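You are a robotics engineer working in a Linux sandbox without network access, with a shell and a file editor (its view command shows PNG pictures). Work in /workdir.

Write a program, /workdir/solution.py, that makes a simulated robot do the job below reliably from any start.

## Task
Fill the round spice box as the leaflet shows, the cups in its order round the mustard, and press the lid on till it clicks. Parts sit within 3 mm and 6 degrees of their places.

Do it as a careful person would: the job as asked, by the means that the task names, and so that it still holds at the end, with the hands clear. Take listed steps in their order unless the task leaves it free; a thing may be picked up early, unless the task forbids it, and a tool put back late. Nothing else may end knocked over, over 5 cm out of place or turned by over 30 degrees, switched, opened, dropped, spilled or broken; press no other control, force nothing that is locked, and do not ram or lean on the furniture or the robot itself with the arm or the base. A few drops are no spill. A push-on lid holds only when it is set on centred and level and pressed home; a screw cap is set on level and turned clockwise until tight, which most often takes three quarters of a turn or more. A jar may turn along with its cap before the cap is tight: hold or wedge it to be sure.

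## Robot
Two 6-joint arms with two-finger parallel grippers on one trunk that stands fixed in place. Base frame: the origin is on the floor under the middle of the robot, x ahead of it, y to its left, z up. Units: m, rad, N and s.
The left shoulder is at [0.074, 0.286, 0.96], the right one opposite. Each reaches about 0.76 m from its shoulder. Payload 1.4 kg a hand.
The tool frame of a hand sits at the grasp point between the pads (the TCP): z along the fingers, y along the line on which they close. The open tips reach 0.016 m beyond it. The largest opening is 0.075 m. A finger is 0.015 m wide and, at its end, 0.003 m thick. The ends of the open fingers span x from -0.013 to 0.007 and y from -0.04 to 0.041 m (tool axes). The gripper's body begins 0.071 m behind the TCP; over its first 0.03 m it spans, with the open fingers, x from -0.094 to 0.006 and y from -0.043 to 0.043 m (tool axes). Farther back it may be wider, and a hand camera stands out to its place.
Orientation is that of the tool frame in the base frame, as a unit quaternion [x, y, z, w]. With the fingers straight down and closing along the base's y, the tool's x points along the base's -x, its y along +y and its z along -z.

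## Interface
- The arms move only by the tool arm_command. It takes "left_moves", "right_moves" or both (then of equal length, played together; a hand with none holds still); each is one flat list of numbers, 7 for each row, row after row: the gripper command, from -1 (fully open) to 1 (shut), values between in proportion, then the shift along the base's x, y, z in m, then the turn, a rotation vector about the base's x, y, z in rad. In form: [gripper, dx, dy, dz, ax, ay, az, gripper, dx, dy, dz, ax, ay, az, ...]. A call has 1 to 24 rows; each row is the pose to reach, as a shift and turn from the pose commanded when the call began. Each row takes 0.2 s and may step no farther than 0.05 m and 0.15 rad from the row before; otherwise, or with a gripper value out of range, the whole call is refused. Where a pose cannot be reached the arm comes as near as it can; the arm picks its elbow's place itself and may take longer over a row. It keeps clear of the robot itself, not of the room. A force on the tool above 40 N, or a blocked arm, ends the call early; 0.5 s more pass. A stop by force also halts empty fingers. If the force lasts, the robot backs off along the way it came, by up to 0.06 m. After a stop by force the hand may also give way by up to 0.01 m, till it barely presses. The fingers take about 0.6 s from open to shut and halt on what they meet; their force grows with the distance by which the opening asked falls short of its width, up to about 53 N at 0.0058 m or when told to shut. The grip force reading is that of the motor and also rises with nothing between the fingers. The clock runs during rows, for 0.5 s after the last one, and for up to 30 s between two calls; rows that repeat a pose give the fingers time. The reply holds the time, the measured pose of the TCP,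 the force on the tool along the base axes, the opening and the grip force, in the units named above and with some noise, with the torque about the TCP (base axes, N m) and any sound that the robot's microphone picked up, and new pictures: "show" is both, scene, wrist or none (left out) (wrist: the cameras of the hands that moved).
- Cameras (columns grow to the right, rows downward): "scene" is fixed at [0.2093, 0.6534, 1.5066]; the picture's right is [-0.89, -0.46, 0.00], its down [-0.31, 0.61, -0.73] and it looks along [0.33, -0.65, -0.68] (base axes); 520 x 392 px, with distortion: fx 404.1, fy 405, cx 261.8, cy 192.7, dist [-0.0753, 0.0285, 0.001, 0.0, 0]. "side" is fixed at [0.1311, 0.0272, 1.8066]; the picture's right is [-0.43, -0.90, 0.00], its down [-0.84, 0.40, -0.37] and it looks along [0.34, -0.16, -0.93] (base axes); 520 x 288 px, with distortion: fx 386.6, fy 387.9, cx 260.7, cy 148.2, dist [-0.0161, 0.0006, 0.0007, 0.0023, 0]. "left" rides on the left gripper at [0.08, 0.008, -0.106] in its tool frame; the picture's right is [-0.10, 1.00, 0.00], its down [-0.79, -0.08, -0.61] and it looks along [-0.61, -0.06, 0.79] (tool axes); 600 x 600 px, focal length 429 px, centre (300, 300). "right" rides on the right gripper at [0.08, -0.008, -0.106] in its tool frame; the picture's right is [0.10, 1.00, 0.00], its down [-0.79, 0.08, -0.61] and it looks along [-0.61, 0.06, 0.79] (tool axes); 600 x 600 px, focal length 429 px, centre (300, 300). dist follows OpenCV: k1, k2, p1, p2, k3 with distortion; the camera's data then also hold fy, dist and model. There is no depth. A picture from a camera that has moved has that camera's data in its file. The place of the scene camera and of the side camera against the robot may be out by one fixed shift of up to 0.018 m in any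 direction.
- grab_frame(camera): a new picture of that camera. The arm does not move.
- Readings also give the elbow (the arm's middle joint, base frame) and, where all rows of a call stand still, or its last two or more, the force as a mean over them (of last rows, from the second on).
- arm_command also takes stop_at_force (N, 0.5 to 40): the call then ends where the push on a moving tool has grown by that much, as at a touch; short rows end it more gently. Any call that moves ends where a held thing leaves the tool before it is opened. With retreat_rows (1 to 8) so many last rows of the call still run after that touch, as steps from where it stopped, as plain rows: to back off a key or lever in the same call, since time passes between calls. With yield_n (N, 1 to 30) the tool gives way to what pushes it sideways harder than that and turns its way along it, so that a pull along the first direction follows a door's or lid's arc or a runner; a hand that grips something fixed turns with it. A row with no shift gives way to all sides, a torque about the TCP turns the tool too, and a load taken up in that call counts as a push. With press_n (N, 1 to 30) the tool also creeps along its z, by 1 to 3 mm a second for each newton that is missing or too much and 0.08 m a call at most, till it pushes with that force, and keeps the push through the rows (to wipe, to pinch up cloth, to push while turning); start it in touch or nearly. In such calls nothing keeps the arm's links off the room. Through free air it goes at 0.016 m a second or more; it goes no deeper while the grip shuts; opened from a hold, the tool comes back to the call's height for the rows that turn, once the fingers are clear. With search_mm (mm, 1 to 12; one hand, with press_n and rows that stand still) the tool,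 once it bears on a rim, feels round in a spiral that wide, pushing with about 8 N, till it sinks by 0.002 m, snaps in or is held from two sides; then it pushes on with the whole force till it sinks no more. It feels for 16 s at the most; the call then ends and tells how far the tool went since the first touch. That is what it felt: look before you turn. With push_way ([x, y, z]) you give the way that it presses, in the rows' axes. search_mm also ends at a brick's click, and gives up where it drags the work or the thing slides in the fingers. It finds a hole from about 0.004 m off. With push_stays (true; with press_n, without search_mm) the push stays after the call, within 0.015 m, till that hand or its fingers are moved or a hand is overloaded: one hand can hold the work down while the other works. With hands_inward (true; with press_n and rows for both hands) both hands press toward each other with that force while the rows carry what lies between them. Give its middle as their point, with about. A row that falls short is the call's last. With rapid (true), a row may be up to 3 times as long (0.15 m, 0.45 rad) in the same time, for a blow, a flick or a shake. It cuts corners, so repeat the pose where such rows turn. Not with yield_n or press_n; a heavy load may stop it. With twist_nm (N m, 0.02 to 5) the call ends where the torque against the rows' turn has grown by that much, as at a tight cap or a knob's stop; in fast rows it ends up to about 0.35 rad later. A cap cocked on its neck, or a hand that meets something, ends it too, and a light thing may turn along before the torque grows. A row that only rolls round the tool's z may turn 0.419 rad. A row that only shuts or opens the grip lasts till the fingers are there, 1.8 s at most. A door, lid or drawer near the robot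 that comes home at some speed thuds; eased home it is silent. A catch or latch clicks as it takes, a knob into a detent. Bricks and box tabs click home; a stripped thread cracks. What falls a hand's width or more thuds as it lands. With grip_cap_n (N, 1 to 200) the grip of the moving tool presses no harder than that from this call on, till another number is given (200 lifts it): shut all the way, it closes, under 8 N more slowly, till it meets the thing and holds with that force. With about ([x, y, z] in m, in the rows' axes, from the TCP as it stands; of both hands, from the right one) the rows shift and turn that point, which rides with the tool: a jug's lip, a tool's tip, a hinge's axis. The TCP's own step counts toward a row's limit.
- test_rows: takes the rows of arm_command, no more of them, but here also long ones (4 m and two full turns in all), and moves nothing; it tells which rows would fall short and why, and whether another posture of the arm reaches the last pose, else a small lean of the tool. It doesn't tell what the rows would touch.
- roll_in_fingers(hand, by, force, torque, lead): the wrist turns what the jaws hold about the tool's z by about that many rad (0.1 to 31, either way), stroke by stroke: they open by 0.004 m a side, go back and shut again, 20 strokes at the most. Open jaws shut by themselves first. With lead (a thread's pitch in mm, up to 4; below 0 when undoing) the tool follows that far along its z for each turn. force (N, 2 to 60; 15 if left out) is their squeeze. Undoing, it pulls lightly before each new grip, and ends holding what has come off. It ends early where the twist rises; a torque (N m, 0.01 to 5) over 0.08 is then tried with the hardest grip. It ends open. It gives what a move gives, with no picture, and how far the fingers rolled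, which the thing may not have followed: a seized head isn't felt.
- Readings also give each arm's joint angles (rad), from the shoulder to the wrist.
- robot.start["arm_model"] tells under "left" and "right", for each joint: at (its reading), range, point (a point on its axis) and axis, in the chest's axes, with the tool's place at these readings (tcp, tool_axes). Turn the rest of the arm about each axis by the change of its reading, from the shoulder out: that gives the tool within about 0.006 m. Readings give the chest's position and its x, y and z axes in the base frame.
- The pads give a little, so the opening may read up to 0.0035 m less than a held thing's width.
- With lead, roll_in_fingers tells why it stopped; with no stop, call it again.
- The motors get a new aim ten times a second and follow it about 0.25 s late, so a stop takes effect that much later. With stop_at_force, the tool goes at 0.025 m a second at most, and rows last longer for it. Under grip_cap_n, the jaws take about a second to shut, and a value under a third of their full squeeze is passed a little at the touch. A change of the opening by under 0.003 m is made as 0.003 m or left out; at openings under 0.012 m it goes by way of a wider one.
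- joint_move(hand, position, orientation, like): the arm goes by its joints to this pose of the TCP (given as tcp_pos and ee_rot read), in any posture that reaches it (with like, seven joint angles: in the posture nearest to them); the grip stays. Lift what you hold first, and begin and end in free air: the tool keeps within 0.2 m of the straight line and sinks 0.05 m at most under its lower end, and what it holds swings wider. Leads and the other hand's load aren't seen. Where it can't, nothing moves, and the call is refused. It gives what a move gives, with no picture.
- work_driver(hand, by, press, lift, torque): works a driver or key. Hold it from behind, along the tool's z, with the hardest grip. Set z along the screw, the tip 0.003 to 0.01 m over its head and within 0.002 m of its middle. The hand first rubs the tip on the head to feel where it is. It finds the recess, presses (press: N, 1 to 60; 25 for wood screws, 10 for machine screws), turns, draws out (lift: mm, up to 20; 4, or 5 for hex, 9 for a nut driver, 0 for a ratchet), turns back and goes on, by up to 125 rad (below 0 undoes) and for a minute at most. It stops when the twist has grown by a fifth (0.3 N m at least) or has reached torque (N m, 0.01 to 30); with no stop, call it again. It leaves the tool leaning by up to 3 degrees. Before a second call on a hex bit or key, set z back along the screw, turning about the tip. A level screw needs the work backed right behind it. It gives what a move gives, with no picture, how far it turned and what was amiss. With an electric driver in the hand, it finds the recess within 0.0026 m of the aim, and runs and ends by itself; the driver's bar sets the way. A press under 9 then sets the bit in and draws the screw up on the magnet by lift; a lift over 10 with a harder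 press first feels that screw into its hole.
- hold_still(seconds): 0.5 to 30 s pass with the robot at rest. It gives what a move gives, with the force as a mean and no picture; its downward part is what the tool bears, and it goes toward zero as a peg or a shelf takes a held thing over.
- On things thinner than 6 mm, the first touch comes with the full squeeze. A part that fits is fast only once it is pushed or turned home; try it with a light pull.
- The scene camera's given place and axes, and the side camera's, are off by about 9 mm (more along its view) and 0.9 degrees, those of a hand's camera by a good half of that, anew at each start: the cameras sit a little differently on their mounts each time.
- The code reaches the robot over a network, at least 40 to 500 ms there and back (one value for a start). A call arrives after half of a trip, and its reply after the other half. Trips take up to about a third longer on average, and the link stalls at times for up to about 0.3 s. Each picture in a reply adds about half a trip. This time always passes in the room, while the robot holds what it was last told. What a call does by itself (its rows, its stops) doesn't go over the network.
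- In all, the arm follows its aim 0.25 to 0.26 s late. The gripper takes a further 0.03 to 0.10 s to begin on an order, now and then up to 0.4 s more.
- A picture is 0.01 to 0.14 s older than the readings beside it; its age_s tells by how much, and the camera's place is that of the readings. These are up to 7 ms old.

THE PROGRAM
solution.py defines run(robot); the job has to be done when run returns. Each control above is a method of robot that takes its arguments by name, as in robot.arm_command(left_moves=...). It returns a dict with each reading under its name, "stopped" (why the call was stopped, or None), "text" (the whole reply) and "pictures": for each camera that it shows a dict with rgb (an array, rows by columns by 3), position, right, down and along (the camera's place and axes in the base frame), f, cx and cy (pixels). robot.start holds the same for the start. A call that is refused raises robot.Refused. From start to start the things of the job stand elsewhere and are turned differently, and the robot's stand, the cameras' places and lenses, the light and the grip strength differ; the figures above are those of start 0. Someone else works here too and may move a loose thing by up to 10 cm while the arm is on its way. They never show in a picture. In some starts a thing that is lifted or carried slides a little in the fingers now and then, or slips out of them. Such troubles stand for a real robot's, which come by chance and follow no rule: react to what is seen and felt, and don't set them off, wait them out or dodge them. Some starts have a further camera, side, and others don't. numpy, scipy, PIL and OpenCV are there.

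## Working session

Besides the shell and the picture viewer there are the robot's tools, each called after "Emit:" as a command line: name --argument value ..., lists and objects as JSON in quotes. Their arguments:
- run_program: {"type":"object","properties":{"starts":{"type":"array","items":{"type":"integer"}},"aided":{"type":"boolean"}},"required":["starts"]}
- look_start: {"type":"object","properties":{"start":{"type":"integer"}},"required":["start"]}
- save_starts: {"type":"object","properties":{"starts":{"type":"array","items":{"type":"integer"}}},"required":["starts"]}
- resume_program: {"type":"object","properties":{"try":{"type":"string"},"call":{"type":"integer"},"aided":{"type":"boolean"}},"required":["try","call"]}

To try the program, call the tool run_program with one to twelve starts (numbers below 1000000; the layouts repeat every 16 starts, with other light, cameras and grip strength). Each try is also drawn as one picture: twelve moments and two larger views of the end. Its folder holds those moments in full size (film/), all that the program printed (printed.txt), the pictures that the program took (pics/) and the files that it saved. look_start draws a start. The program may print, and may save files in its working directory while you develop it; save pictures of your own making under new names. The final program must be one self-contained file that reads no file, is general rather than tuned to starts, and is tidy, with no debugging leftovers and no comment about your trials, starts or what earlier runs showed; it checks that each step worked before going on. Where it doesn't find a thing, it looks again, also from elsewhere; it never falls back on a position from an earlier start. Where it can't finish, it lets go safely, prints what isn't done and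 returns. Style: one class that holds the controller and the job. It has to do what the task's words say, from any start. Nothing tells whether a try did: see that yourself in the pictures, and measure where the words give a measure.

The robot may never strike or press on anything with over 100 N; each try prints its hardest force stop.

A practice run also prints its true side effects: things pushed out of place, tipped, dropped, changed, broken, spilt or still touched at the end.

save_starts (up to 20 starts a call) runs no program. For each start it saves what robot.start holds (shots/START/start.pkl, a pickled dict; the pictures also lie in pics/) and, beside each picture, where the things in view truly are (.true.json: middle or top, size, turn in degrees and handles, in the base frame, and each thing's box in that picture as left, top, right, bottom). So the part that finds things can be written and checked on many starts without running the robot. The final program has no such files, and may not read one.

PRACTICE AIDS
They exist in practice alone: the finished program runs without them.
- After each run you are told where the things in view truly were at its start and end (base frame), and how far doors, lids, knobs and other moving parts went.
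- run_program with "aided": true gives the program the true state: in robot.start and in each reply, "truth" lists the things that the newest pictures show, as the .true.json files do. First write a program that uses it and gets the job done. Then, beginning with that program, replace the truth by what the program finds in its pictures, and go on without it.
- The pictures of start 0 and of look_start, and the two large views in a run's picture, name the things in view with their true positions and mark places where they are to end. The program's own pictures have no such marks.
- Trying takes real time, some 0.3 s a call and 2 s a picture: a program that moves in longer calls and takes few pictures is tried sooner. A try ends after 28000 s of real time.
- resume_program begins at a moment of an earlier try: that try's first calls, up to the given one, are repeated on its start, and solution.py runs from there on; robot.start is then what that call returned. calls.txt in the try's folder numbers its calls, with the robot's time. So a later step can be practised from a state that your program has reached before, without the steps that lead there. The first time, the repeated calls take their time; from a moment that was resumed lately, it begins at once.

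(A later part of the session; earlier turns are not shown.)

View /workdir/tmp/scene0.png

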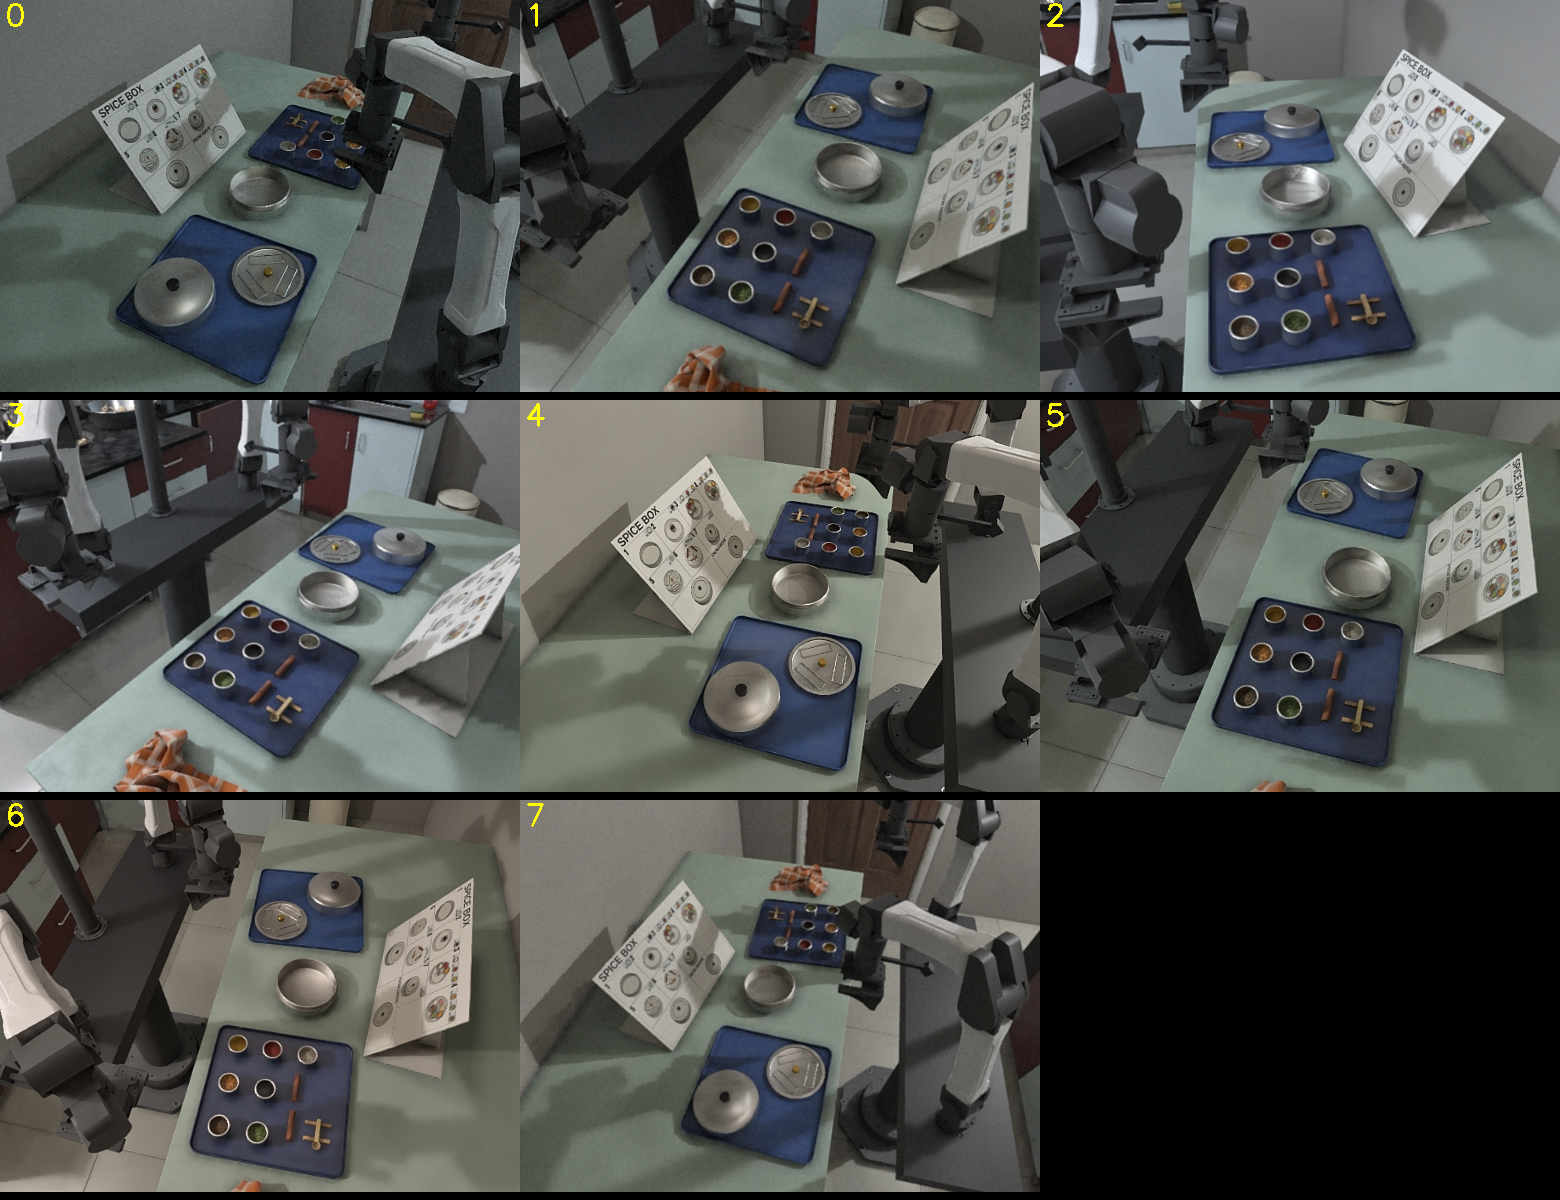

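View /workdir/tmp/scene1.png

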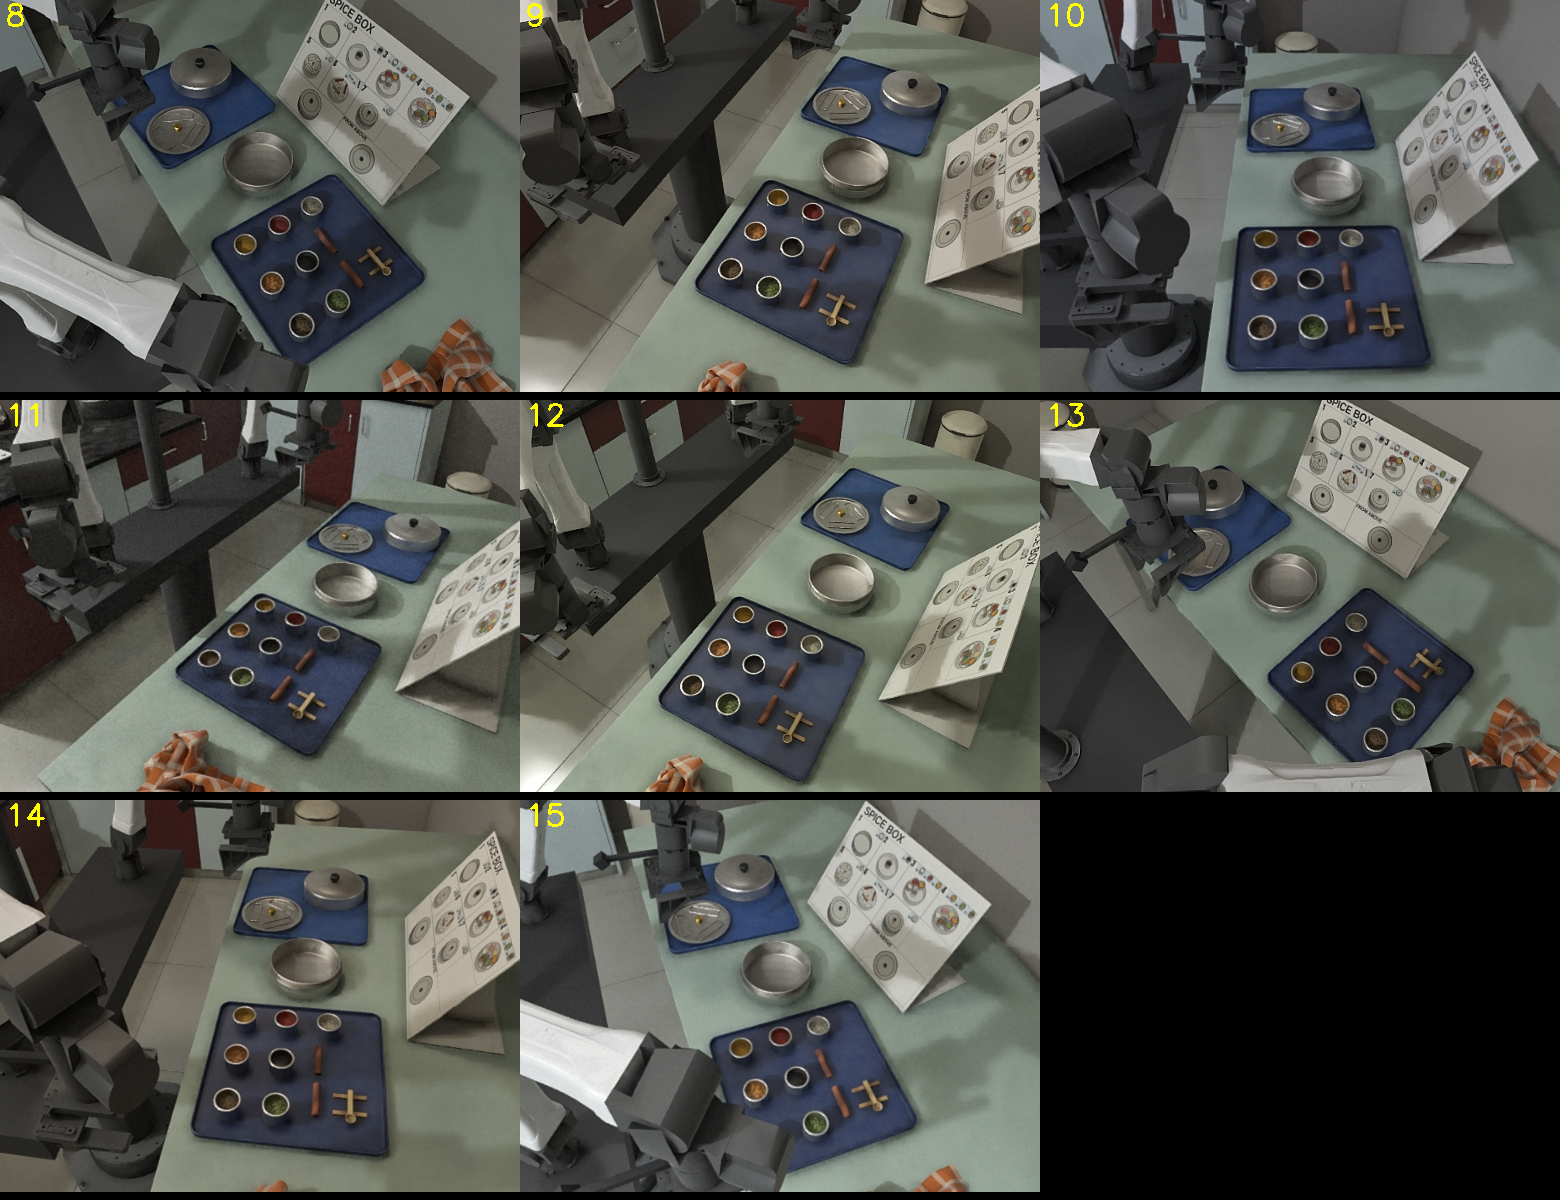

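```bash
cd /workdir; cat > tmp/tab.py <<'E'
import json,glob,pickle,collections
T=collections.defaultdict(dict)
for s in range(16):
    for f in glob.glob(f'shots/{s}/pics/*.true.json'):
        seen=collections.Counter()
        for t in json.load(open(f))['things']:
            n=t['name']
            if n=='cinnamon stick': 
                T[n].setdefault(s,set()).add((tuple(t['centre']),t['yaw']))
            else: T[n][s]=(t['centre'],t.get('yaw'),t.get('size'),t.get('foot_top_z'))
for n in T:
    if n=='dishcloth': continue
    print(n)
    if 'cup' in n and n!='mustard cup' and n!='cumin cup' and n!='urad dal cup': continue
    for s in T[n]: print('  ',s,T[n][s])
for s in range(16):
    d=pickle.load(open(f'shots/{s}/start.pkl','rb'))
    print(s,d['left_tcp_pos'],d['left_ee_rot'],d['right_tcp_pos'],d['right_ee_rot'],d['chest position'])
E
python3 tmp/tab.py
```

```text
round spice box
   0 ([0.57, -0.033, 0.764], -90.0, [0.167, 0.167, 0.048], [0.74, 0.788])
   1 ([0.559, 0.05, 0.764], -75.0, [0.167, 0.167, 0.048], [0.74, 0.788])
   2 ([0.55, 0.004, 0.764], -74.0, [0.167, 0.167, 0.048], [0.74, 0.788])
   3 ([0.523, 0.056, 0.764], -91.0, [0.167, 0.167, 0.048], [0.74, 0.788])
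   4 ([0.537, -0.008, 0.764], -78.0, [0.167, 0.167, 0.048], [0.74, 0.788])
   5 ([0.562, -0.017, 0.764], -90.0, [0.167, 0.167, 0.048], [0.74, 0.788])
   6 ([0.547, -0.012, 0.764], -77.0, [0.167, 0.167, 0.048], [0.74, 0.788])
   7 ([0.564, -0.049, 0.764], -68.0, [0.167, 0.167, 0.048], [0.74, 0.788])
   8 ([0.548, -0.099, 0.764], -86.0, [0.167, 0.167, 0.048], [0.74, 0.788])
   9 ([0.53, -0.041, 0.764], -91.0, [0.167, 0.167, 0.048], [0.74, 0.788])
   10 ([0.539, -0.007, 0.764], -101.0, [0.167, 0.167, 0.048], [0.74, 0.788])
   11 ([0.53, 0.049, 0.764], -77.0, [0.167, 0.167, 0.048], [0.74, 0.788])
   12 ([0.542, 0.007, 0.764], -59.0, [0.167, 0.167, 0.048], [0.74, 0.788])
   13 ([0.529, 0.054, 0.764], -72.0, [0.167, 0.167, 0.048], [0.74, 0.788])
   14 ([0.522, 0.093, 0.764], -90.0, [0.167, 0.167, 0.048], [0.74, 0.788])
   15 ([0.55, 0.007, 0.764], -91.0, [0.167, 0.167, 0.048], [0.74, 0.788])
mustard cup
   0 ([0.492, -0.33, 0.762], -91.0, [0.048, 0.048, 0.036], [0.744, 0.78])
   1 ([0.492, -0.255, 0.762], -89.0, [0.048, 0.048, 0.036], [0.744, 0.78])
   2 ([0.495, -0.28, 0.762], -90.0, [0.048, 0.048, 0.036], [0.744, 0.78])
   3 ([0.495, -0.23, 0.762], -90.0, [0.048, 0.048, 0.036], [0.744, 0.78])
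   4 ([0.493, -0.29, 0.762], -88.0, [0.048, 0.048, 0.036], [0.744, 0.78])
   5 ([0.495, -0.28, 0.762], -90.0, [0.048, 0.048, 0.036], [0.744, 0.78])
   6 ([0.495, -0.317, 0.762], -89.0, [0.048, 0.048, 0.036], [0.744, 0.78])
   7 ([0.491, -0.35, 0.762], -87.0, [0.048, 0.048, 0.036], [0.744, 0.78])
   8 ([0.495, -0.366, 0.762], -90.0, [0.048, 0.048, 0.036], [0.744, 0.78])
   9 ([0.494, -0.317, 0.762], -92.0, [0.048, 0.048, 0.036], [0.744, 0.78])
   10 ([0.49, -0.288, 0.762], -90.0, [0.048, 0.048, 0.036], [0.744, 0.78])
   11 ([0.495, -0.23, 0.762], -90.0, [0.048, 0.048, 0.036], [0.744, 0.78])
   12 ([0.492, -0.301, 0.762], -87.0, [0.048, 0.048, 0.036], [0.744, 0.78])
   13 ([0.494, -0.243, 0.762], -87.0, [0.048, 0.048, 0.036], [0.744, 0.78])
   14 ([0.495, -0.18, 0.762], -90.0, [0.048, 0.048, 0.036], [0.744, 0.78])
   15 ([0.489, -0.269, 0.762], -92.0, [0.048, 0.048, 0.036], [0.744, 0.78])
turmeric cup
chilli powder cup
urad dal cup
   0 ([0.578, -0.231, 0.762], -91.0, [0.048, 0.048, 0.036], [0.744, 0.78])
   1 ([0.575, -0.154, 0.762], -89.0, [0.048, 0.048, 0.036], [0.744, 0.78])
   2 ([0.58, -0.18, 0.762], -90.0, [0.048, 0.048, 0.036], [0.744, 0.78])
   3 ([0.58, -0.13, 0.762], -90.0, [0.048, 0.048, 0.036], [0.744, 0.78])
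   4 ([0.574, -0.188, 0.762], -88.0, [0.048, 0.048, 0.036], [0.744, 0.78])
   5 ([0.58, -0.18, 0.762], -90.0, [0.048, 0.048, 0.036], [0.744, 0.78])
   6 ([0.578, -0.216, 0.762], -89.0, [0.048, 0.048, 0.036], [0.744, 0.78])
   7 ([0.57, -0.246, 0.762], -87.0, [0.048, 0.048, 0.036], [0.744, 0.78])
   8 ([0.579, -0.266, 0.762], -90.0, [0.048, 0.048, 0.036], [0.744, 0.78])
   9 ([0.582, -0.219, 0.762], -92.0, [0.048, 0.048, 0.036], [0.744, 0.78])
   10 ([0.574, -0.187, 0.762], -90.0, [0.048, 0.048, 0.036], [0.744, 0.78])
   11 ([0.58, -0.13, 0.762], -90.0, [0.048, 0.048, 0.036], [0.744, 0.78])
   12 ([0.571, -0.196, 0.762], -87.0, [0.048, 0.048, 0.036], [0.744, 0.78])
   13 ([0.575, -0.14, 0.762], -87.0, [0.048, 0.048, 0.036], [0.744, 0.78])
   14 ([0.58, -0.08, 0.762], -90.0, [0.048, 0.048, 0.036], [0.744, 0.78])
   15 ([0.578, -0.173, 0.762], -92.0, [0.048, 0.048, 0.036], [0.744, 0.78])
cumin cup
   0 ([0.406, -0.429, 0.762], -91.0, [0.048, 0.048, 0.036], [0.744, 0.78])
   1 ([0.409, -0.357, 0.762], -89.0, [0.048, 0.048, 0.036], [0.744, 0.78])
   2 ([0.41, -0.38, 0.762], -90.0, [0.048, 0.048, 0.036], [0.744, 0.78])
   3 ([0.41, -0.33, 0.762], -90.0, [0.048, 0.048, 0.036], [0.744, 0.78])
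   4 ([0.411, -0.393, 0.762], -88.0, [0.048, 0.048, 0.036], [0.744, 0.78])
   5 ([0.41, -0.38, 0.762], -90.0, [0.048, 0.048, 0.036], [0.744, 0.78])
   6 ([0.412, -0.419, 0.762], -89.0, [0.048, 0.048, 0.036], [0.744, 0.78])
   7 ([0.412, -0.455, 0.762], -87.0, [0.048, 0.048, 0.036], [0.744, 0.78])
   8 ([0.41, -0.467, 0.762], -90.0, [0.048, 0.048, 0.036], [0.744, 0.78])
   9 ([0.406, -0.414, 0.762], -92.0, [0.048, 0.048, 0.036], [0.744, 0.78])
   10 ([0.405, -0.388, 0.762], -90.0, [0.048, 0.048, 0.036], [0.744, 0.78])
   11 ([0.41, -0.33, 0.762], -90.0, [0.048, 0.048, 0.036], [0.744, 0.78])
   12 ([0.413, -0.405, 0.762], -87.0, [0.048, 0.048, 0.036], [0.744, 0.78])
   13 ([0.414, -0.347, 0.762], -87.0, [0.048, 0.048, 0.036], [0.744, 0.78])
   14 ([0.41, -0.28, 0.762], -90.0, [0.048, 0.048, 0.036], [0.744, 0.78])
   15 ([0.4, -0.366, 0.762], -92.0, [0.048, 0.048, 0.036], [0.744, 0.78])
fennel cup
chana dal cup
inner plate
   0 ([0.441, 0.182, 0.755], -88.0, [0.159, 0.159, 0.022], [0.744, 0.766])
   1 ([0.437, 0.273, 0.755], -86.0, [0.159, 0.159, 0.022], [0.744, 0.766])
   2 ([0.436, 0.258, 0.755], -93.0, [0.159, 0.159, 0.022], [0.744, 0.766])
   3 ([0.421, 0.287, 0.755], -92.0, [0.159, 0.159, 0.022], [0.744, 0.766])
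   4 ([0.431, 0.205, 0.755], -89.0, [0.159, 0.159, 0.022], [0.744, 0.766])
   5 ([0.425, 0.275, 0.755], -95.0, [0.159, 0.159, 0.022], [0.744, 0.766])
   6 ([0.438, 0.225, 0.755], -87.0, [0.159, 0.159, 0.022], [0.744, 0.766])
   7 ([0.43, 0.204, 0.755], -92.0, [0.159, 0.159, 0.022], [0.744, 0.766])
   8 ([0.441, 0.109, 0.755], -86.0, [0.159, 0.159, 0.022], [0.744, 0.766])
   9 ([0.419, 0.174, 0.755], -92.0, [0.159, 0.159, 0.022], [0.744, 0.766])
   10 ([0.429, 0.243, 0.755], -88.0, [0.159, 0.159, 0.022], [0.744, 0.766])
   11 ([0.419, 0.278, 0.755], -91.0, [0.159, 0.159, 0.022], [0.744, 0.766])
   12 ([0.427, 0.249, 0.755], -93.0, [0.159, 0.159, 0.022], [0.744, 0.766])
   13 ([0.443, 0.289, 0.755], -89.0, [0.159, 0.159, 0.022], [0.744, 0.766])
   14 ([0.422, 0.311, 0.755], -92.0, [0.159, 0.159, 0.022], [0.744, 0.766])
   15 ([0.429, 0.25, 0.755], -95.0, [0.159, 0.159, 0.022], [0.744, 0.766])
cinnamon stick
   0 {((0.563, -0.306, 0.751), -91.0), ((0.562, -0.396, 0.751), -91.0)}
   1 {((0.562, -0.229, 0.751), -89.0), ((0.563, -0.319, 0.751), -89.0)}
   2 {((0.565, -0.345, 0.751), -90.0), ((0.565, -0.255, 0.751), -90.0)}
   3 {((0.565, -0.295, 0.751), -90.0), ((0.565, -0.205, 0.751), -90.0)}
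   4 {((0.562, -0.263, 0.751), -88.0), ((0.565, -0.353, 0.751), -88.0)}
   5 {((0.565, -0.345, 0.751), -90.0), ((0.565, -0.255, 0.751), -90.0)}
   6 {((0.566, -0.381, 0.751), -89.0), ((0.564, -0.291, 0.751), -89.0)}
   7 {((0.565, -0.411, 0.751), -87.0), ((0.56, -0.321, 0.751), -87.0)}
   8 {((0.565, -0.341, 0.751), -90.0), ((0.565, -0.431, 0.751), -90.0)}
   9 {((0.565, -0.294, 0.751), -92.0), ((0.562, -0.384, 0.751), -92.0)}
   10 {((0.56, -0.262, 0.751), -90.0), ((0.56, -0.352, 0.751), -90.0)}
   11 {((0.565, -0.295, 0.751), -90.0), ((0.565, -0.205, 0.751), -90.0)}
   12 {((0.56, -0.272, 0.751), -87.0), ((0.565, -0.362, 0.751), -87.0)}
   13 {((0.563, -0.215, 0.751), -87.0), ((0.567, -0.305, 0.751), -87.0)}
   14 {((0.565, -0.245, 0.751), -90.0), ((0.565, -0.155, 0.751), -90.0)}
   15 {((0.557, -0.337, 0.751), -92.0), ((0.56, -0.247, 0.751), -92.0)}
little spice spoon
   0 ([0.622, -0.407, 0.754], -91.0, [0.068, 0.017, 0.009], [0.75, 0.759])
   1 ([0.624, -0.328, 0.754], -89.0, [0.068, 0.017, 0.009], [0.75, 0.759])
   2 ([0.625, -0.355, 0.754], -90.0, [0.068, 0.017, 0.009], [0.75, 0.759])
   3 ([0.625, -0.305, 0.754], -90.0, [0.068, 0.017, 0.009], [0.75, 0.759])
   4 ([0.625, -0.361, 0.754], -88.0, [0.068, 0.017, 0.009], [0.75, 0.759])
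   5 ([0.625, -0.355, 0.754], -90.0, [0.068, 0.017, 0.009], [0.75, 0.759])
   6 ([0.626, -0.39, 0.754], -89.0, [0.068, 0.017, 0.009], [0.75, 0.759])
   7 ([0.625, -0.418, 0.754], -87.0, [0.068, 0.017, 0.009], [0.75, 0.759])
   8 ([0.625, -0.441, 0.754], -90.0, [0.068, 0.017, 0.009], [0.75, 0.759])
   9 ([0.622, -0.395, 0.754], -92.0, [0.068, 0.017, 0.009], [0.75, 0.759])
   10 ([0.62, -0.362, 0.754], -90.0, [0.068, 0.017, 0.009], [0.75, 0.759])
   11 ([0.625, -0.305, 0.754], -90.0, [0.068, 0.017, 0.009], [0.75, 0.759])
   12 ([0.626, -0.368, 0.754], -87.0, [0.068, 0.017, 0.009], [0.75, 0.759])
   13 ([0.628, -0.312, 0.754], -87.0, [0.068, 0.017, 0.009], [0.75, 0.759])
   14 ([0.625, -0.255, 0.754], -90.0, [0.068, 0.017, 0.009], [0.75, 0.759])
   15 ([0.616, -0.349, 0.754], -92.0, [0.068, 0.017, 0.009], [0.75, 0.759])
spice box lid
   0 ([0.589, 0.321, 0.773], -88.0, [0.168, 0.168, 0.058], [0.744, 0.802])
   1 ([0.582, 0.414, 0.773], -86.0, [0.168, 0.168, 0.058], [0.744, 0.802])
   2 ([0.595, 0.383, 0.773], -93.0, [0.168, 0.168, 0.058], [0.744, 0.802])
   3 ([0.579, 0.414, 0.773], -92.0, [0.168, 0.168, 0.058], [0.744, 0.802])
   4 ([0.582, 0.34, 0.773], -89.0, [0.168, 0.168, 0.058], [0.744, 0.802])
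   5 ([0.59, 0.392, 0.773], -95.0, [0.168, 0.168, 0.058], [0.744, 0.802])
   6 ([0.584, 0.366, 0.773], -87.0, [0.168, 0.168, 0.058], [0.744, 0.802])
   7 ([0.587, 0.331, 0.773], -92.0, [0.168, 0.168, 0.058], [0.744, 0.802])
   8 ([0.585, 0.252, 0.773], -86.0, [0.168, 0.168, 0.058], [0.744, 0.802])
   9 ([0.577, 0.301, 0.773], -92.0, [0.168, 0.168, 0.058], [0.744, 0.802])
   10 ([0.579, 0.379, 0.773], -88.0, [0.168, 0.168, 0.058], [0.744, 0.802])
   11 ([0.575, 0.407, 0.773], -91.0, [0.168, 0.168, 0.058], [0.744, 0.802])
   12 ([0.589, 0.371, 0.773], -93.0, [0.168, 0.168, 0.058], [0.744, 0.802])
   13 ([0.594, 0.425, 0.773], -89.0, [0.168, 0.168, 0.058], [0.744, 0.802])
   14 ([0.581, 0.437, 0.773], -92.0, [0.168, 0.168, 0.058], [0.744, 0.802])
   15 ([0.593, 0.369, 0.773], -95.0, [0.168, 0.168, 0.058], [0.744, 0.802])
blue tray
   0 ([0.518, 0.254, 0.747], -88.0, [0.32, 0.34, 0.014], [0.74, 0.754])
   1 ([0.512, 0.346, 0.747], -86.0, [0.32, 0.34, 0.014], [0.74, 0.754])
   2 ([0.519, 0.322, 0.747], -93.0, [0.32, 0.34, 0.014], [0.74, 0.754])
   3 ([0.503, 0.352, 0.747], -92.0, [0.32, 0.34, 0.014], [0.74, 0.754])
   4 ([0.51, 0.275, 0.747], -89.0, [0.32, 0.34, 0.014], [0.74, 0.754])
   5 ([0.511, 0.335, 0.747], -95.0, [0.32, 0.34, 0.014], [0.74, 0.754])
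   6 ([0.514, 0.297, 0.747], -87.0, [0.32, 0.34, 0.014], [0.74, 0.754])
   7 ([0.512, 0.27, 0.747], -92.0, [0.32, 0.34, 0.014], [0.74, 0.754])
   8 ([0.516, 0.183, 0.747], -86.0, [0.32, 0.34, 0.014], [0.74, 0.754])
   9 ([0.501, 0.239, 0.747], -92.0, [0.32, 0.34, 0.014], [0.74, 0.754])
   10 ([0.507, 0.313, 0.747], -88.0, [0.32, 0.34, 0.014], [0.74, 0.754])
   11 ([0.5, 0.344, 0.747], -91.0, [0.32, 0.34, 0.014], [0.74, 0.754])
   12 ([0.511, 0.312, 0.747], -93.0, [0.32, 0.34, 0.014], [0.74, 0.754])
   14 ([0.505, 0.376, 0.747], -92.0, [0.32, 0.34, 0.014], [0.74, 0.754])
   15 ([0.514, 0.312, 0.747], -95.0, [0.32, 0.34, 0.014], [0.74, 0.754])
navy tray
   0 ([0.517, -0.33, 0.747], -91.0, [0.32, 0.34, 0.014], [0.74, 0.754])
   1 ([0.517, -0.255, 0.747], -89.0, [0.32, 0.34, 0.014], [0.74, 0.754])
   2 ([0.52, -0.28, 0.747], -90.0, [0.32, 0.34, 0.014], [0.74, 0.754])
   3 ([0.52, -0.23, 0.747], -90.0, [0.32, 0.34, 0.014], [0.74, 0.754])
   4 ([0.518, -0.29, 0.747], -88.0, [0.32, 0.34, 0.014], [0.74, 0.754])
   5 ([0.52, -0.28, 0.747], -90.0, [0.32, 0.34, 0.014], [0.74, 0.754])
   6 ([0.52, -0.317, 0.747], -89.0, [0.32, 0.34, 0.014], [0.74, 0.754])
   7 ([0.516, -0.349, 0.747], -87.0, [0.32, 0.34, 0.014], [0.74, 0.754])
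   8 ([0.52, -0.366, 0.747], -90.0, [0.32, 0.34, 0.014], [0.74, 0.754])
   10 ([0.515, -0.287, 0.747], -90.0, [0.32, 0.34, 0.014], [0.74, 0.754])
   11 ([0.52, -0.23, 0.747], -90.0, [0.32, 0.34, 0.014], [0.74, 0.754])
   12 ([0.517, -0.299, 0.747], -87.0, [0.32, 0.34, 0.014], [0.74, 0.754])
   13 ([0.519, -0.242, 0.747], -87.0, [0.32, 0.34, 0.014], [0.74, 0.754])
   14 ([0.52, -0.18, 0.747], -90.0, [0.32, 0.34, 0.014], [0.74, 0.754])
0 [0.2716, 0.0347, 0.9902] [0.002, 1.0, 0.0, 0.004] [0.2244, -0.507, 0.9933] [0.001, 1.0, -0.01, -0.001] [0.0, -0.0001, 0.9601]
1 [0.313, 0.1124, 0.9642] [0.002, 1.0, 0.007, -0.005] [0.2494, -0.4801, 0.9644] [0.001, 1.0, -0.007, -0.006] [-0.0001, 0.0001, 0.9601]
2 [0.3197, 0.1046, 0.9662] [0.001, 1.0, -0.011, 0.01] [0.2397, -0.4905, 0.9635] [0.001, 1.0, -0.006, -0.003] [-0.0001, -0.0001, 0.9601]
3 [0.3096, 0.121, 0.9647] [0.0, 1.0, 0.007, -0.006] [0.2546, -0.4747, 0.9889] [0.001, 1.0, -0.012, -0.002] [0.0, 0.0001, 0.9599]
4 [0.2647, 0.0644, 0.9937] [0.002, 1.0, -0.004, -0.001] [0.3562, -0.2754, 0.9644] [0.0, 1.0, 0.003, 0.001] [-0.0001, 0.0001, 0.9599]
5 [0.3209, 0.0977, 0.9641] [-0.001, 1.0, 0.002, 0.002] [0.2389, -0.4931, 0.9641] [0.001, 1.0, -0.006, -0.001] [0.0, -0.0001, 0.9599]
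6 [0.2652, 0.0606, 0.9882] [0.002, 1.0, -0.004, -0.002] [0.229, -0.497, 1.0116] [0.0, 1.0, -0.01, 0.0] [-0.0001, 0.0, 0.9599]
7 [0.2683, 0.0593, 0.9647] [0.001, 1.0, 0.0, 0.004] [0.2196, -0.5057, 1.004] [0.001, 1.0, -0.009, 0.004] [-0.0001, -0.0001, 0.96]
8 [0.2733, 0.0214, 0.9651] [0.002, 1.0, -0.002, 0.004] [0.2058, -0.5205, 0.9672] [0.004, 1.0, -0.006, 0.0] [-0.0, 0.0001, 0.96]
9 [0.3248, 0.0857, 0.9638] [-0.001, 1.0, 0.0, 0.003] [0.2212, -0.504, 1.0177] [0.003, 1.0, -0.013, -0.002] [-0.0, -0.0002, 0.9601]
10 [0.27, 0.0457, 0.9648] [0.002, 1.0, -0.001, 0.004] [0.2377, -0.4908, 0.9863] [0.001, 1.0, -0.007, 0.003] [-0.0002, -0.0001, 0.9601]
11 [0.3089, 0.128, 1.0069] [0.0, 1.0, -0.004, 0.002] [0.2527, -0.4741, 0.9637] [0.002, 1.0, -0.01, -0.003] [-0.0001, 0.0001, 0.9601]
12 [0.257, 0.0962, 1.0069] [-0.001, 1.0, 0.005, 0.001] [0.2364, -0.4952, 0.9633] [0.001, 1.0, -0.006, -0.001] [-0.0, 0.0003, 0.96]
13 [0.2581, 0.0934, 1.0129] [0.002, 1.0, -0.001, 0.004] [0.2518, -0.4742, 0.9629] [0.002, 1.0, -0.009, -0.002] [-0.0001, -0.0001, 0.96]
14 [0.3405, 0.2001, 0.9647] [0.0, 1.0, -0.004, 0.001] [0.2682, -0.4567, 0.9846] [0.0, 1.0, -0.003, 0.0] [-0.0003, 0.0002, 0.96]
15 [0.3247, 0.0937, 0.9641] [0.001, 1.0, -0.005, 0.009] [0.239, -0.4874, 1.0277] [0.002, 1.0, -0.013, 0.002] [0.0, 0.0001, 0.9599]
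```

Emit:
look_start --start 13

```text
time: 0.0
left_tcp_pos: [0.2581, 0.0934, 1.0129]
left_ee_rot: [0.002, 1.0, -0.001, 0.004]
left_contact_force: [0.6, -0.8, 0.5]
left_wrist_torque: [0.0, -0.01, 0.01]
left_opening: 0.0749
left_gripper_force: 0.0
left_joint angles: [0.709, 0.178, 0.0, 1.499, 1.457, 1.576, 0.707]
left_elbow: [0.1108, 0.2571, 1.2198]
right_tcp_pos: [0.2518, -0.4742, 0.9629]
right_ee_rot: [0.002, 1.0, -0.009, -0.002]
right_contact_force: [0.4, -0.2, 0.5]
right_wrist_torque: [-0.03, 0.03, 0.02]
right_opening: 0.0749
right_gripper_force: 0.0
right_joint angles: [-0.627, 0.077, 0.0, 1.813, 1.244, 1.588, -0.623]
right_elbow: [0.093, -0.3239, 1.2231]
chest position: [-0.0001, -0.0001, 0.96]
chest axes: [[1.0, 0.0, 0.0], [0.0, 1.0, 0.0], [0.0, 0.0, 1.0]]
pictures: runs/002_start13/pics/000_scene.png, runs/002_start13/pics/000_right.png, runs/002_start13/pics/000_left.png, runs/002_start13/pics/000_side.png
```

View /workdir/runs/002_start13/pics/000_scene.png

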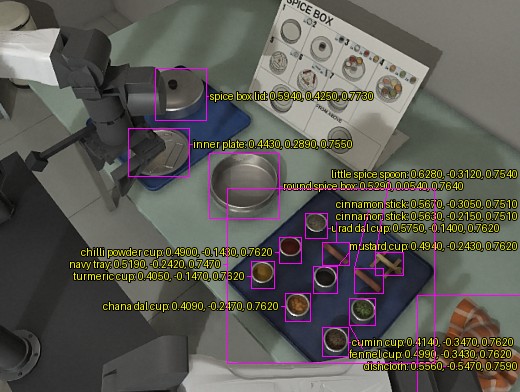

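```bash
cd /workdir; python3 -c "
import pickle,cv2,numpy as np
a=cv2.imread('shots/13/pics/000_scene.png')[0:190,230:450]
b=cv2.imread('shots/15/pics/000_scene.png')[0:220,270:490]
cv2.imwrite('tmp/a.png',np.hstack([cv2.resize(a,(880,880),interpolation=cv2.INTER_CUBIC),cv2.resize(b,(880,880),interpolation=cv2.INTER_CUBIC)]))
"
```

```text
(no output)
```

View /workdir/tmp/a.png

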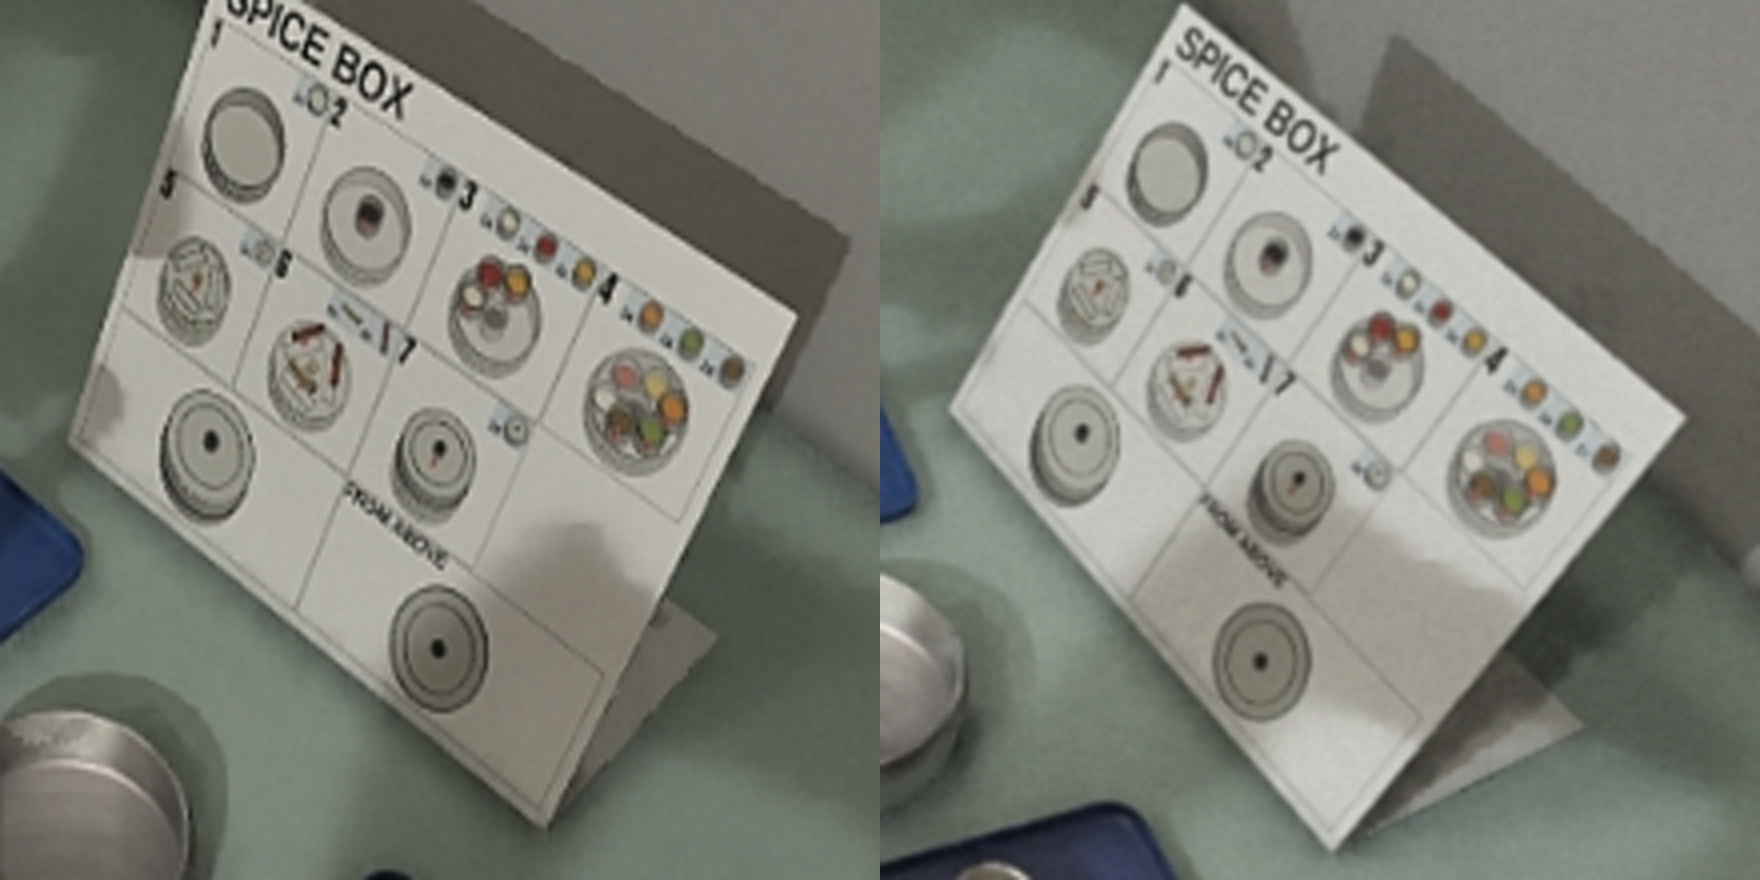

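```bash
cd /workdir; mkdir -p dev; cat > dev/base.py <<'E'
import pickle, time
import numpy as np, cv2
from scipy.spatial.transform import Rotation as Rot
DOWN = Rot.from_quat([0,1,0,0])
def ori(yaw=0., pitch=0.):
    return Rot.from_euler('z',yaw,degrees=True)*Rot.from_euler('y',-pitch,degrees=True)*DOWN
class X:
    def __init__(s, robot):
        s.r=robot; s.last=robot.start; s.log=[]
        s.cp={h:np.array(robot.start[h+'_tcp_pos']) for h in('left','right')}
        s.cr={h:Rot.from_quat(robot.start[h+'_ee_rot']) for h in('left','right')}
        s.g={h:-1. for h in('left','right')}
        s.rec('start',robot.start)
    def rec(s,tag,r):
        s.last=r; s.log.append((tag,dict(r)))
    def save(s):
        pickle.dump(s.log,open('log.pkl','wb'))
    def truth(s,name,r=None):
        t=(r or s.r.start)['truth']
        if isinstance(t,dict): t=t['things']
        return [a for a in t if a['name']==name]
    def move(s,h,p=None,R=None,g=None,step=0.03,hold=0,tag='',quiet=False,**kw):
        p=s.cp[h] if p is None else np.array(p,float); R=s.cr[h] if R is None else R
        if g is not None: s.g[h]=g
        while True:
            d=p-s.cp[h]; rv=(R*s.cr[h].inv()).as_rotvec()
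            n=max(1,int(np.ceil(max(np.linalg.norm(d)/step,np.linalg.norm(rv)/0.13))))
            m=min(n,24-hold)
            rows=[[s.g[h],*(d*i/n),*(rv*i/n)] for i in range(1,m+1)]
            rows+= [rows[-1]]*hold
            k=dict(kw)
            if m<n: k.pop('show',None)
            r=s.r.arm_command(**{h+'_moves':[float(x) for row in rows for x in row]},**k)
            s.cp[h]=s.cp[h]+d*m/n; s.cr[h]=Rot.from_rotvec(rv*m/n)*s.cr[h]
            r=dict(r); r['cmd']=(h,s.cp[h].copy(),s.cr[h].as_quat())
            s.rec(tag,r)
            e=np.array(r[h+'_tcp_pos'])-s.cp[h]; er=(Rot.from_quat(r[h+'_ee_rot'])*s.cr[h].inv()).as_rotvec()
            if not quiet: print(len(s.log)-1,tag,h,'t',r['time'],'cmd',s.cp[h].round(4),'err',(e*1000).round(1),np.degrees(er).round(1),'F',r[h+'_contact_force'],'op',r[h+'_opening'],r[h+'_gripper_force'],r['stopped'])
            if m==n or r['stopped']: return r
    def grab(s,cam,tag=''):
        r=s.r.grab_frame(camera=cam); s.log.append((tag,dict(r))); return r
E
cat > dev/e1.py <<'E'
def run(robot):
    x=X(robot)
    try:
        b=x.truth('round spice box')[0]['centre']
        p=x.truth('inner plate')[0]['centre']; l=x.truth('spice box lid')[0]['centre']
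        sp=x.truth('little spice spoon')[0]['centre']
        r=x.move('left',[p[0]+0.02,p[1],0.88],ori(0,0),show='wrist',tag='plate')
        print(r['text']); print(r.keys())
        x.move('left',[p[0]+0.04,p[1],0.82],ori(0,0),show='wrist',tag='plate')
        x.move('left',[l[0]-0.02,l[1],0.87],ori(0,0),show='wrist',tag='lid')
        x.move('right',[0.45,sp[1]+0.075,0.95],ori(0,0),show='wrist',tag='tray')
        x.move('right',[sp[0],sp[1],0.81],ori(0,0),show='wrist',tag='spoon')
        x.move('right',[sp[0]-0.05,sp[1],0.9],ori(0,0))
        x.move('right',[b[0],b[1],0.87],ori(0,0),show='wrist',tag='box')
        x.move('right',[0.55,b[1],1.0],ori(0,35),show='wrist',tag='leaf')
        r=x.move('right',[0.66,b[1]-0.07,1.05],ori(0,35),show='both',tag='leaf')
        r=x.move('right',[0.64,b[1]+0.05,0.98],ori(0,35),show='wrist',tag='leaf')
        r=x.grab('side'); print(r['text'],r.keys())
    finally: x.save()
E
cat dev/base.py dev/e1.py > solution.py
```

```text
(no output)
```

Emit:
run_program --starts '[0]' --aided true

```text
start 0: the program ran to its end; ended at 22 s after 11 calls; force stops 0; side effects: none; picture: runs/003_start0/film.png
truly, at the start (base frame, m): round spice box middle [0.57, -0.033, 0.764], turned -90.0 degrees; mustard cup middle [0.492, -0.33, 0.762], turned -91.0 degrees; turmeric cup middle [0.408, -0.229, 0.762], turned -91.0 degrees; chilli powder cup middle [0.493, -0.23, 0.762], turned -91.0 degrees; urad dal cup middle [0.578, -0.231, 0.762], turned -91.0 degrees; cumin cup middle [0.406, -0.429, 0.762], turned -91.0 degrees; fennel cup middle [0.491, -0.43, 0.762], turned -91.0 degrees; chana dal cup middle [0.407, -0.329, 0.762], turned -91.0 degrees; inner plate middle [0.441, 0.182, 0.755], turned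 -88.0 degrees; cinnamon stick middle [0.563, -0.306, 0.751], turned -91.0 degrees; cinnamon stick middle [0.562, -0.396, 0.751], turned -91.0 degrees; little spice spoon middle [0.622, -0.407, 0.754], turned -91.0 degrees; spice box lid middle [0.589, 0.321, 0.773], turned -88.0 degrees; blue tray middle [0.518, 0.254, 0.747], turned -88.0 degrees; navy tray middle [0.517, -0.33, 0.747], turned -91.0 degrees; dishcloth middle [0.556, -0.647, 0.759], its own corners [[0.514, -0.624, 0.741], [0.511, -0.703, 0.747], [0.653, -0.694, 0.742], [0.7, -0.572, 0.741]], 27% lying open
truly, at the end (base frame, m): round spice box middle [0.57, -0.033, 0.764], turned -90.0 degrees; mustard cup middle [0.492, -0.33, 0.762], turned -91.0 degrees; turmeric cup middle [0.408, -0.229, 0.762], turned -91.0 degrees; chilli powder cup middle [0.493, -0.23, 0.762], turned -91.0 degrees; urad dal cup middle [0.578, -0.231, 0.762], turned -91.0 degrees; cumin cup middle [0.406, -0.429, 0.762], turned -91.0 degrees; fennel cup middle [0.491, -0.43, 0.762], turned -91.0 degrees; chana dal cup middle [0.407, -0.329, 0.762], turned -91.0 degrees; inner plate middle [0.441, 0.182, 0.755], turned -88.0 degrees; cinnamon stick middle [0.563, -0.306, 0.751], turned -91.0 degrees; cinnamon stick middle [0.562, -0.396, 0.751], turned -91.0 degrees; little spice spoon middle [0.622, -0.407, 0.754], turned -91.0 degrees; spice box lid middle [0.589, 0.321, 0.773], turned -88.0 degrees; blue tray middle [0.518, 0.254, 0.747], turned -88.0 degrees; navy tray middle [0.517, -0.33, 0.747], turned -91.0 degrees; spice box leaflet middle [0.852, -0.077, 0.873], turned -93.0 degrees
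[-1.6  1.5  2. ] [ 0.7 -0.2  0.1] F [-9.2, 1.5, -1.6] op 0.075 0.0 None
time: 2.5
left_tcp_pos: [0.4594, 0.1835, 0.882]
left_ee_rot: [-0.001, 1.0, 0.006, 0.002]
left_contact_force: [-9.2, 1.5, -1.6]
left_wrist_torque: [0.03, -0.05, 0.06]
left_opening: 0.075
left_gripper_force: 0.0
left_joint angles: [0.262, 0.789, 0.0, 1.115, 1.237, 1.585, 0.262]
left_elbow: [0.26, 0.2461, 1.1459]
right_tcp_pos: [0.2245, -0.5069, 0.9933]
right_ee_rot: [0.001, 1.0, -0.01, -0.001]
right_contact_force: [-0.3, -0.1, 0.5]
right_wrist_torque: [-0.04, 0.0, 0.04]
right_opening: 0.075
right_gripper_force: 0.1
right_joint angles: [-0.773, 0.072, 0.0, 1.7, 1.36, 1.587, -0.771]
right_elbow: [0.0882, -0.3267, 1.2231]
left joints allow a turn about the tool's z of: [2.443, -1.745]
chest position: [0.0, -0.0001, 0.9601]
chest axes: [[1.0, 0.0, 0.0], [0.0, 1.0, 0.0], [0.0, 0.0, 1.0]]
dict_keys(['stopped', 'text', 'time', 'left_tcp_pos', 'left_ee_rot', 'left_contact_force', 'left_wrist_torque', 'left_opening', 'left_gripper_force', 'left_joint angles', 'left_elbow', 'right_tcp_pos', 'right_ee_rot', 'right_contact_force', 'right_wrist_torque', 'right_opening', 'right_gripper_force', 'right_joint angles', 'right_elbow', "left joints allow a turn about the tool's z of", 'chest position', 'chest axes', 'truth', 'pictures', 'cmd'])
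2 plate left t 4.2 cmd [0.481 0.182 0.82 ] err [-0.9  0.4  2.1] [ 0.8 -0.1 -0.1] F [-6.6, 2.2, 0.0] op 0.075 0.1 None
3 lid left t 6.0 cmd [0.569 0.321 0.87 ] err [-38.5 -52.3 -21.5] [1.1 1.  0.1] F [-2.2, 0.6, 0.8] op 0.075 0.1 None
4 tray right t 9.0 cmd [ 0.45  -0.332  0.95 ] err [-0.5  0.1  0.4] [-0.  -0.2  0.3] F [-6.6, 0.8, -2.1] op 0.075 0.0 None
5 spoon right t 10.8 cmd [ 0.622 -0.407  0.81 ] err [-107.5   48.4   88.5] [-0.1 -0.9 -0. ] F [-5.0, 1.0, -1.8] op 0.075 0.0 None
6  right t 12.4 cmd [ 0.572 -0.407  0.9  ] err [-86.7  48.1  36.7] [ 0.  -0.3 -0.2] F [2.1, 0.4, 0.2] op 0.075 0.1 None
7 box right t 14.8 cmd [ 0.57  -0.033  0.87 ] err [ -86.7 -124.5   54.8] [ 0.8 -1.1  0.2] F [-3.4, -1.3, -0.4] op 0.075 0.0 None
8 leaf right t 16.8 cmd [ 0.55  -0.033  1.   ] err [ -86.1 -125.8   52.2] [ 0.4 -0.6 -0. ] F [1.6, 1.2, 0.7] op 0.075 0.1 None
9 leaf right t 18.8 cmd [ 0.66  -0.103  1.05 ] err [-106.2 -113.8   42. ] [-0.  -1.  -0.3] F [0.2, 0.2, -0.4] op 0.075 0.1 None
10 leaf right t 21.0 cmd [0.64  0.017 0.98 ] err [-108.  -114.2   47.9] [ 0.4 -1.   0.4] F [-2.0, -0.5, -0.4] op 0.075 0.1 None
taken dict_keys(['stopped', 'text', 'taken', 'truth', 'pictures'])
```

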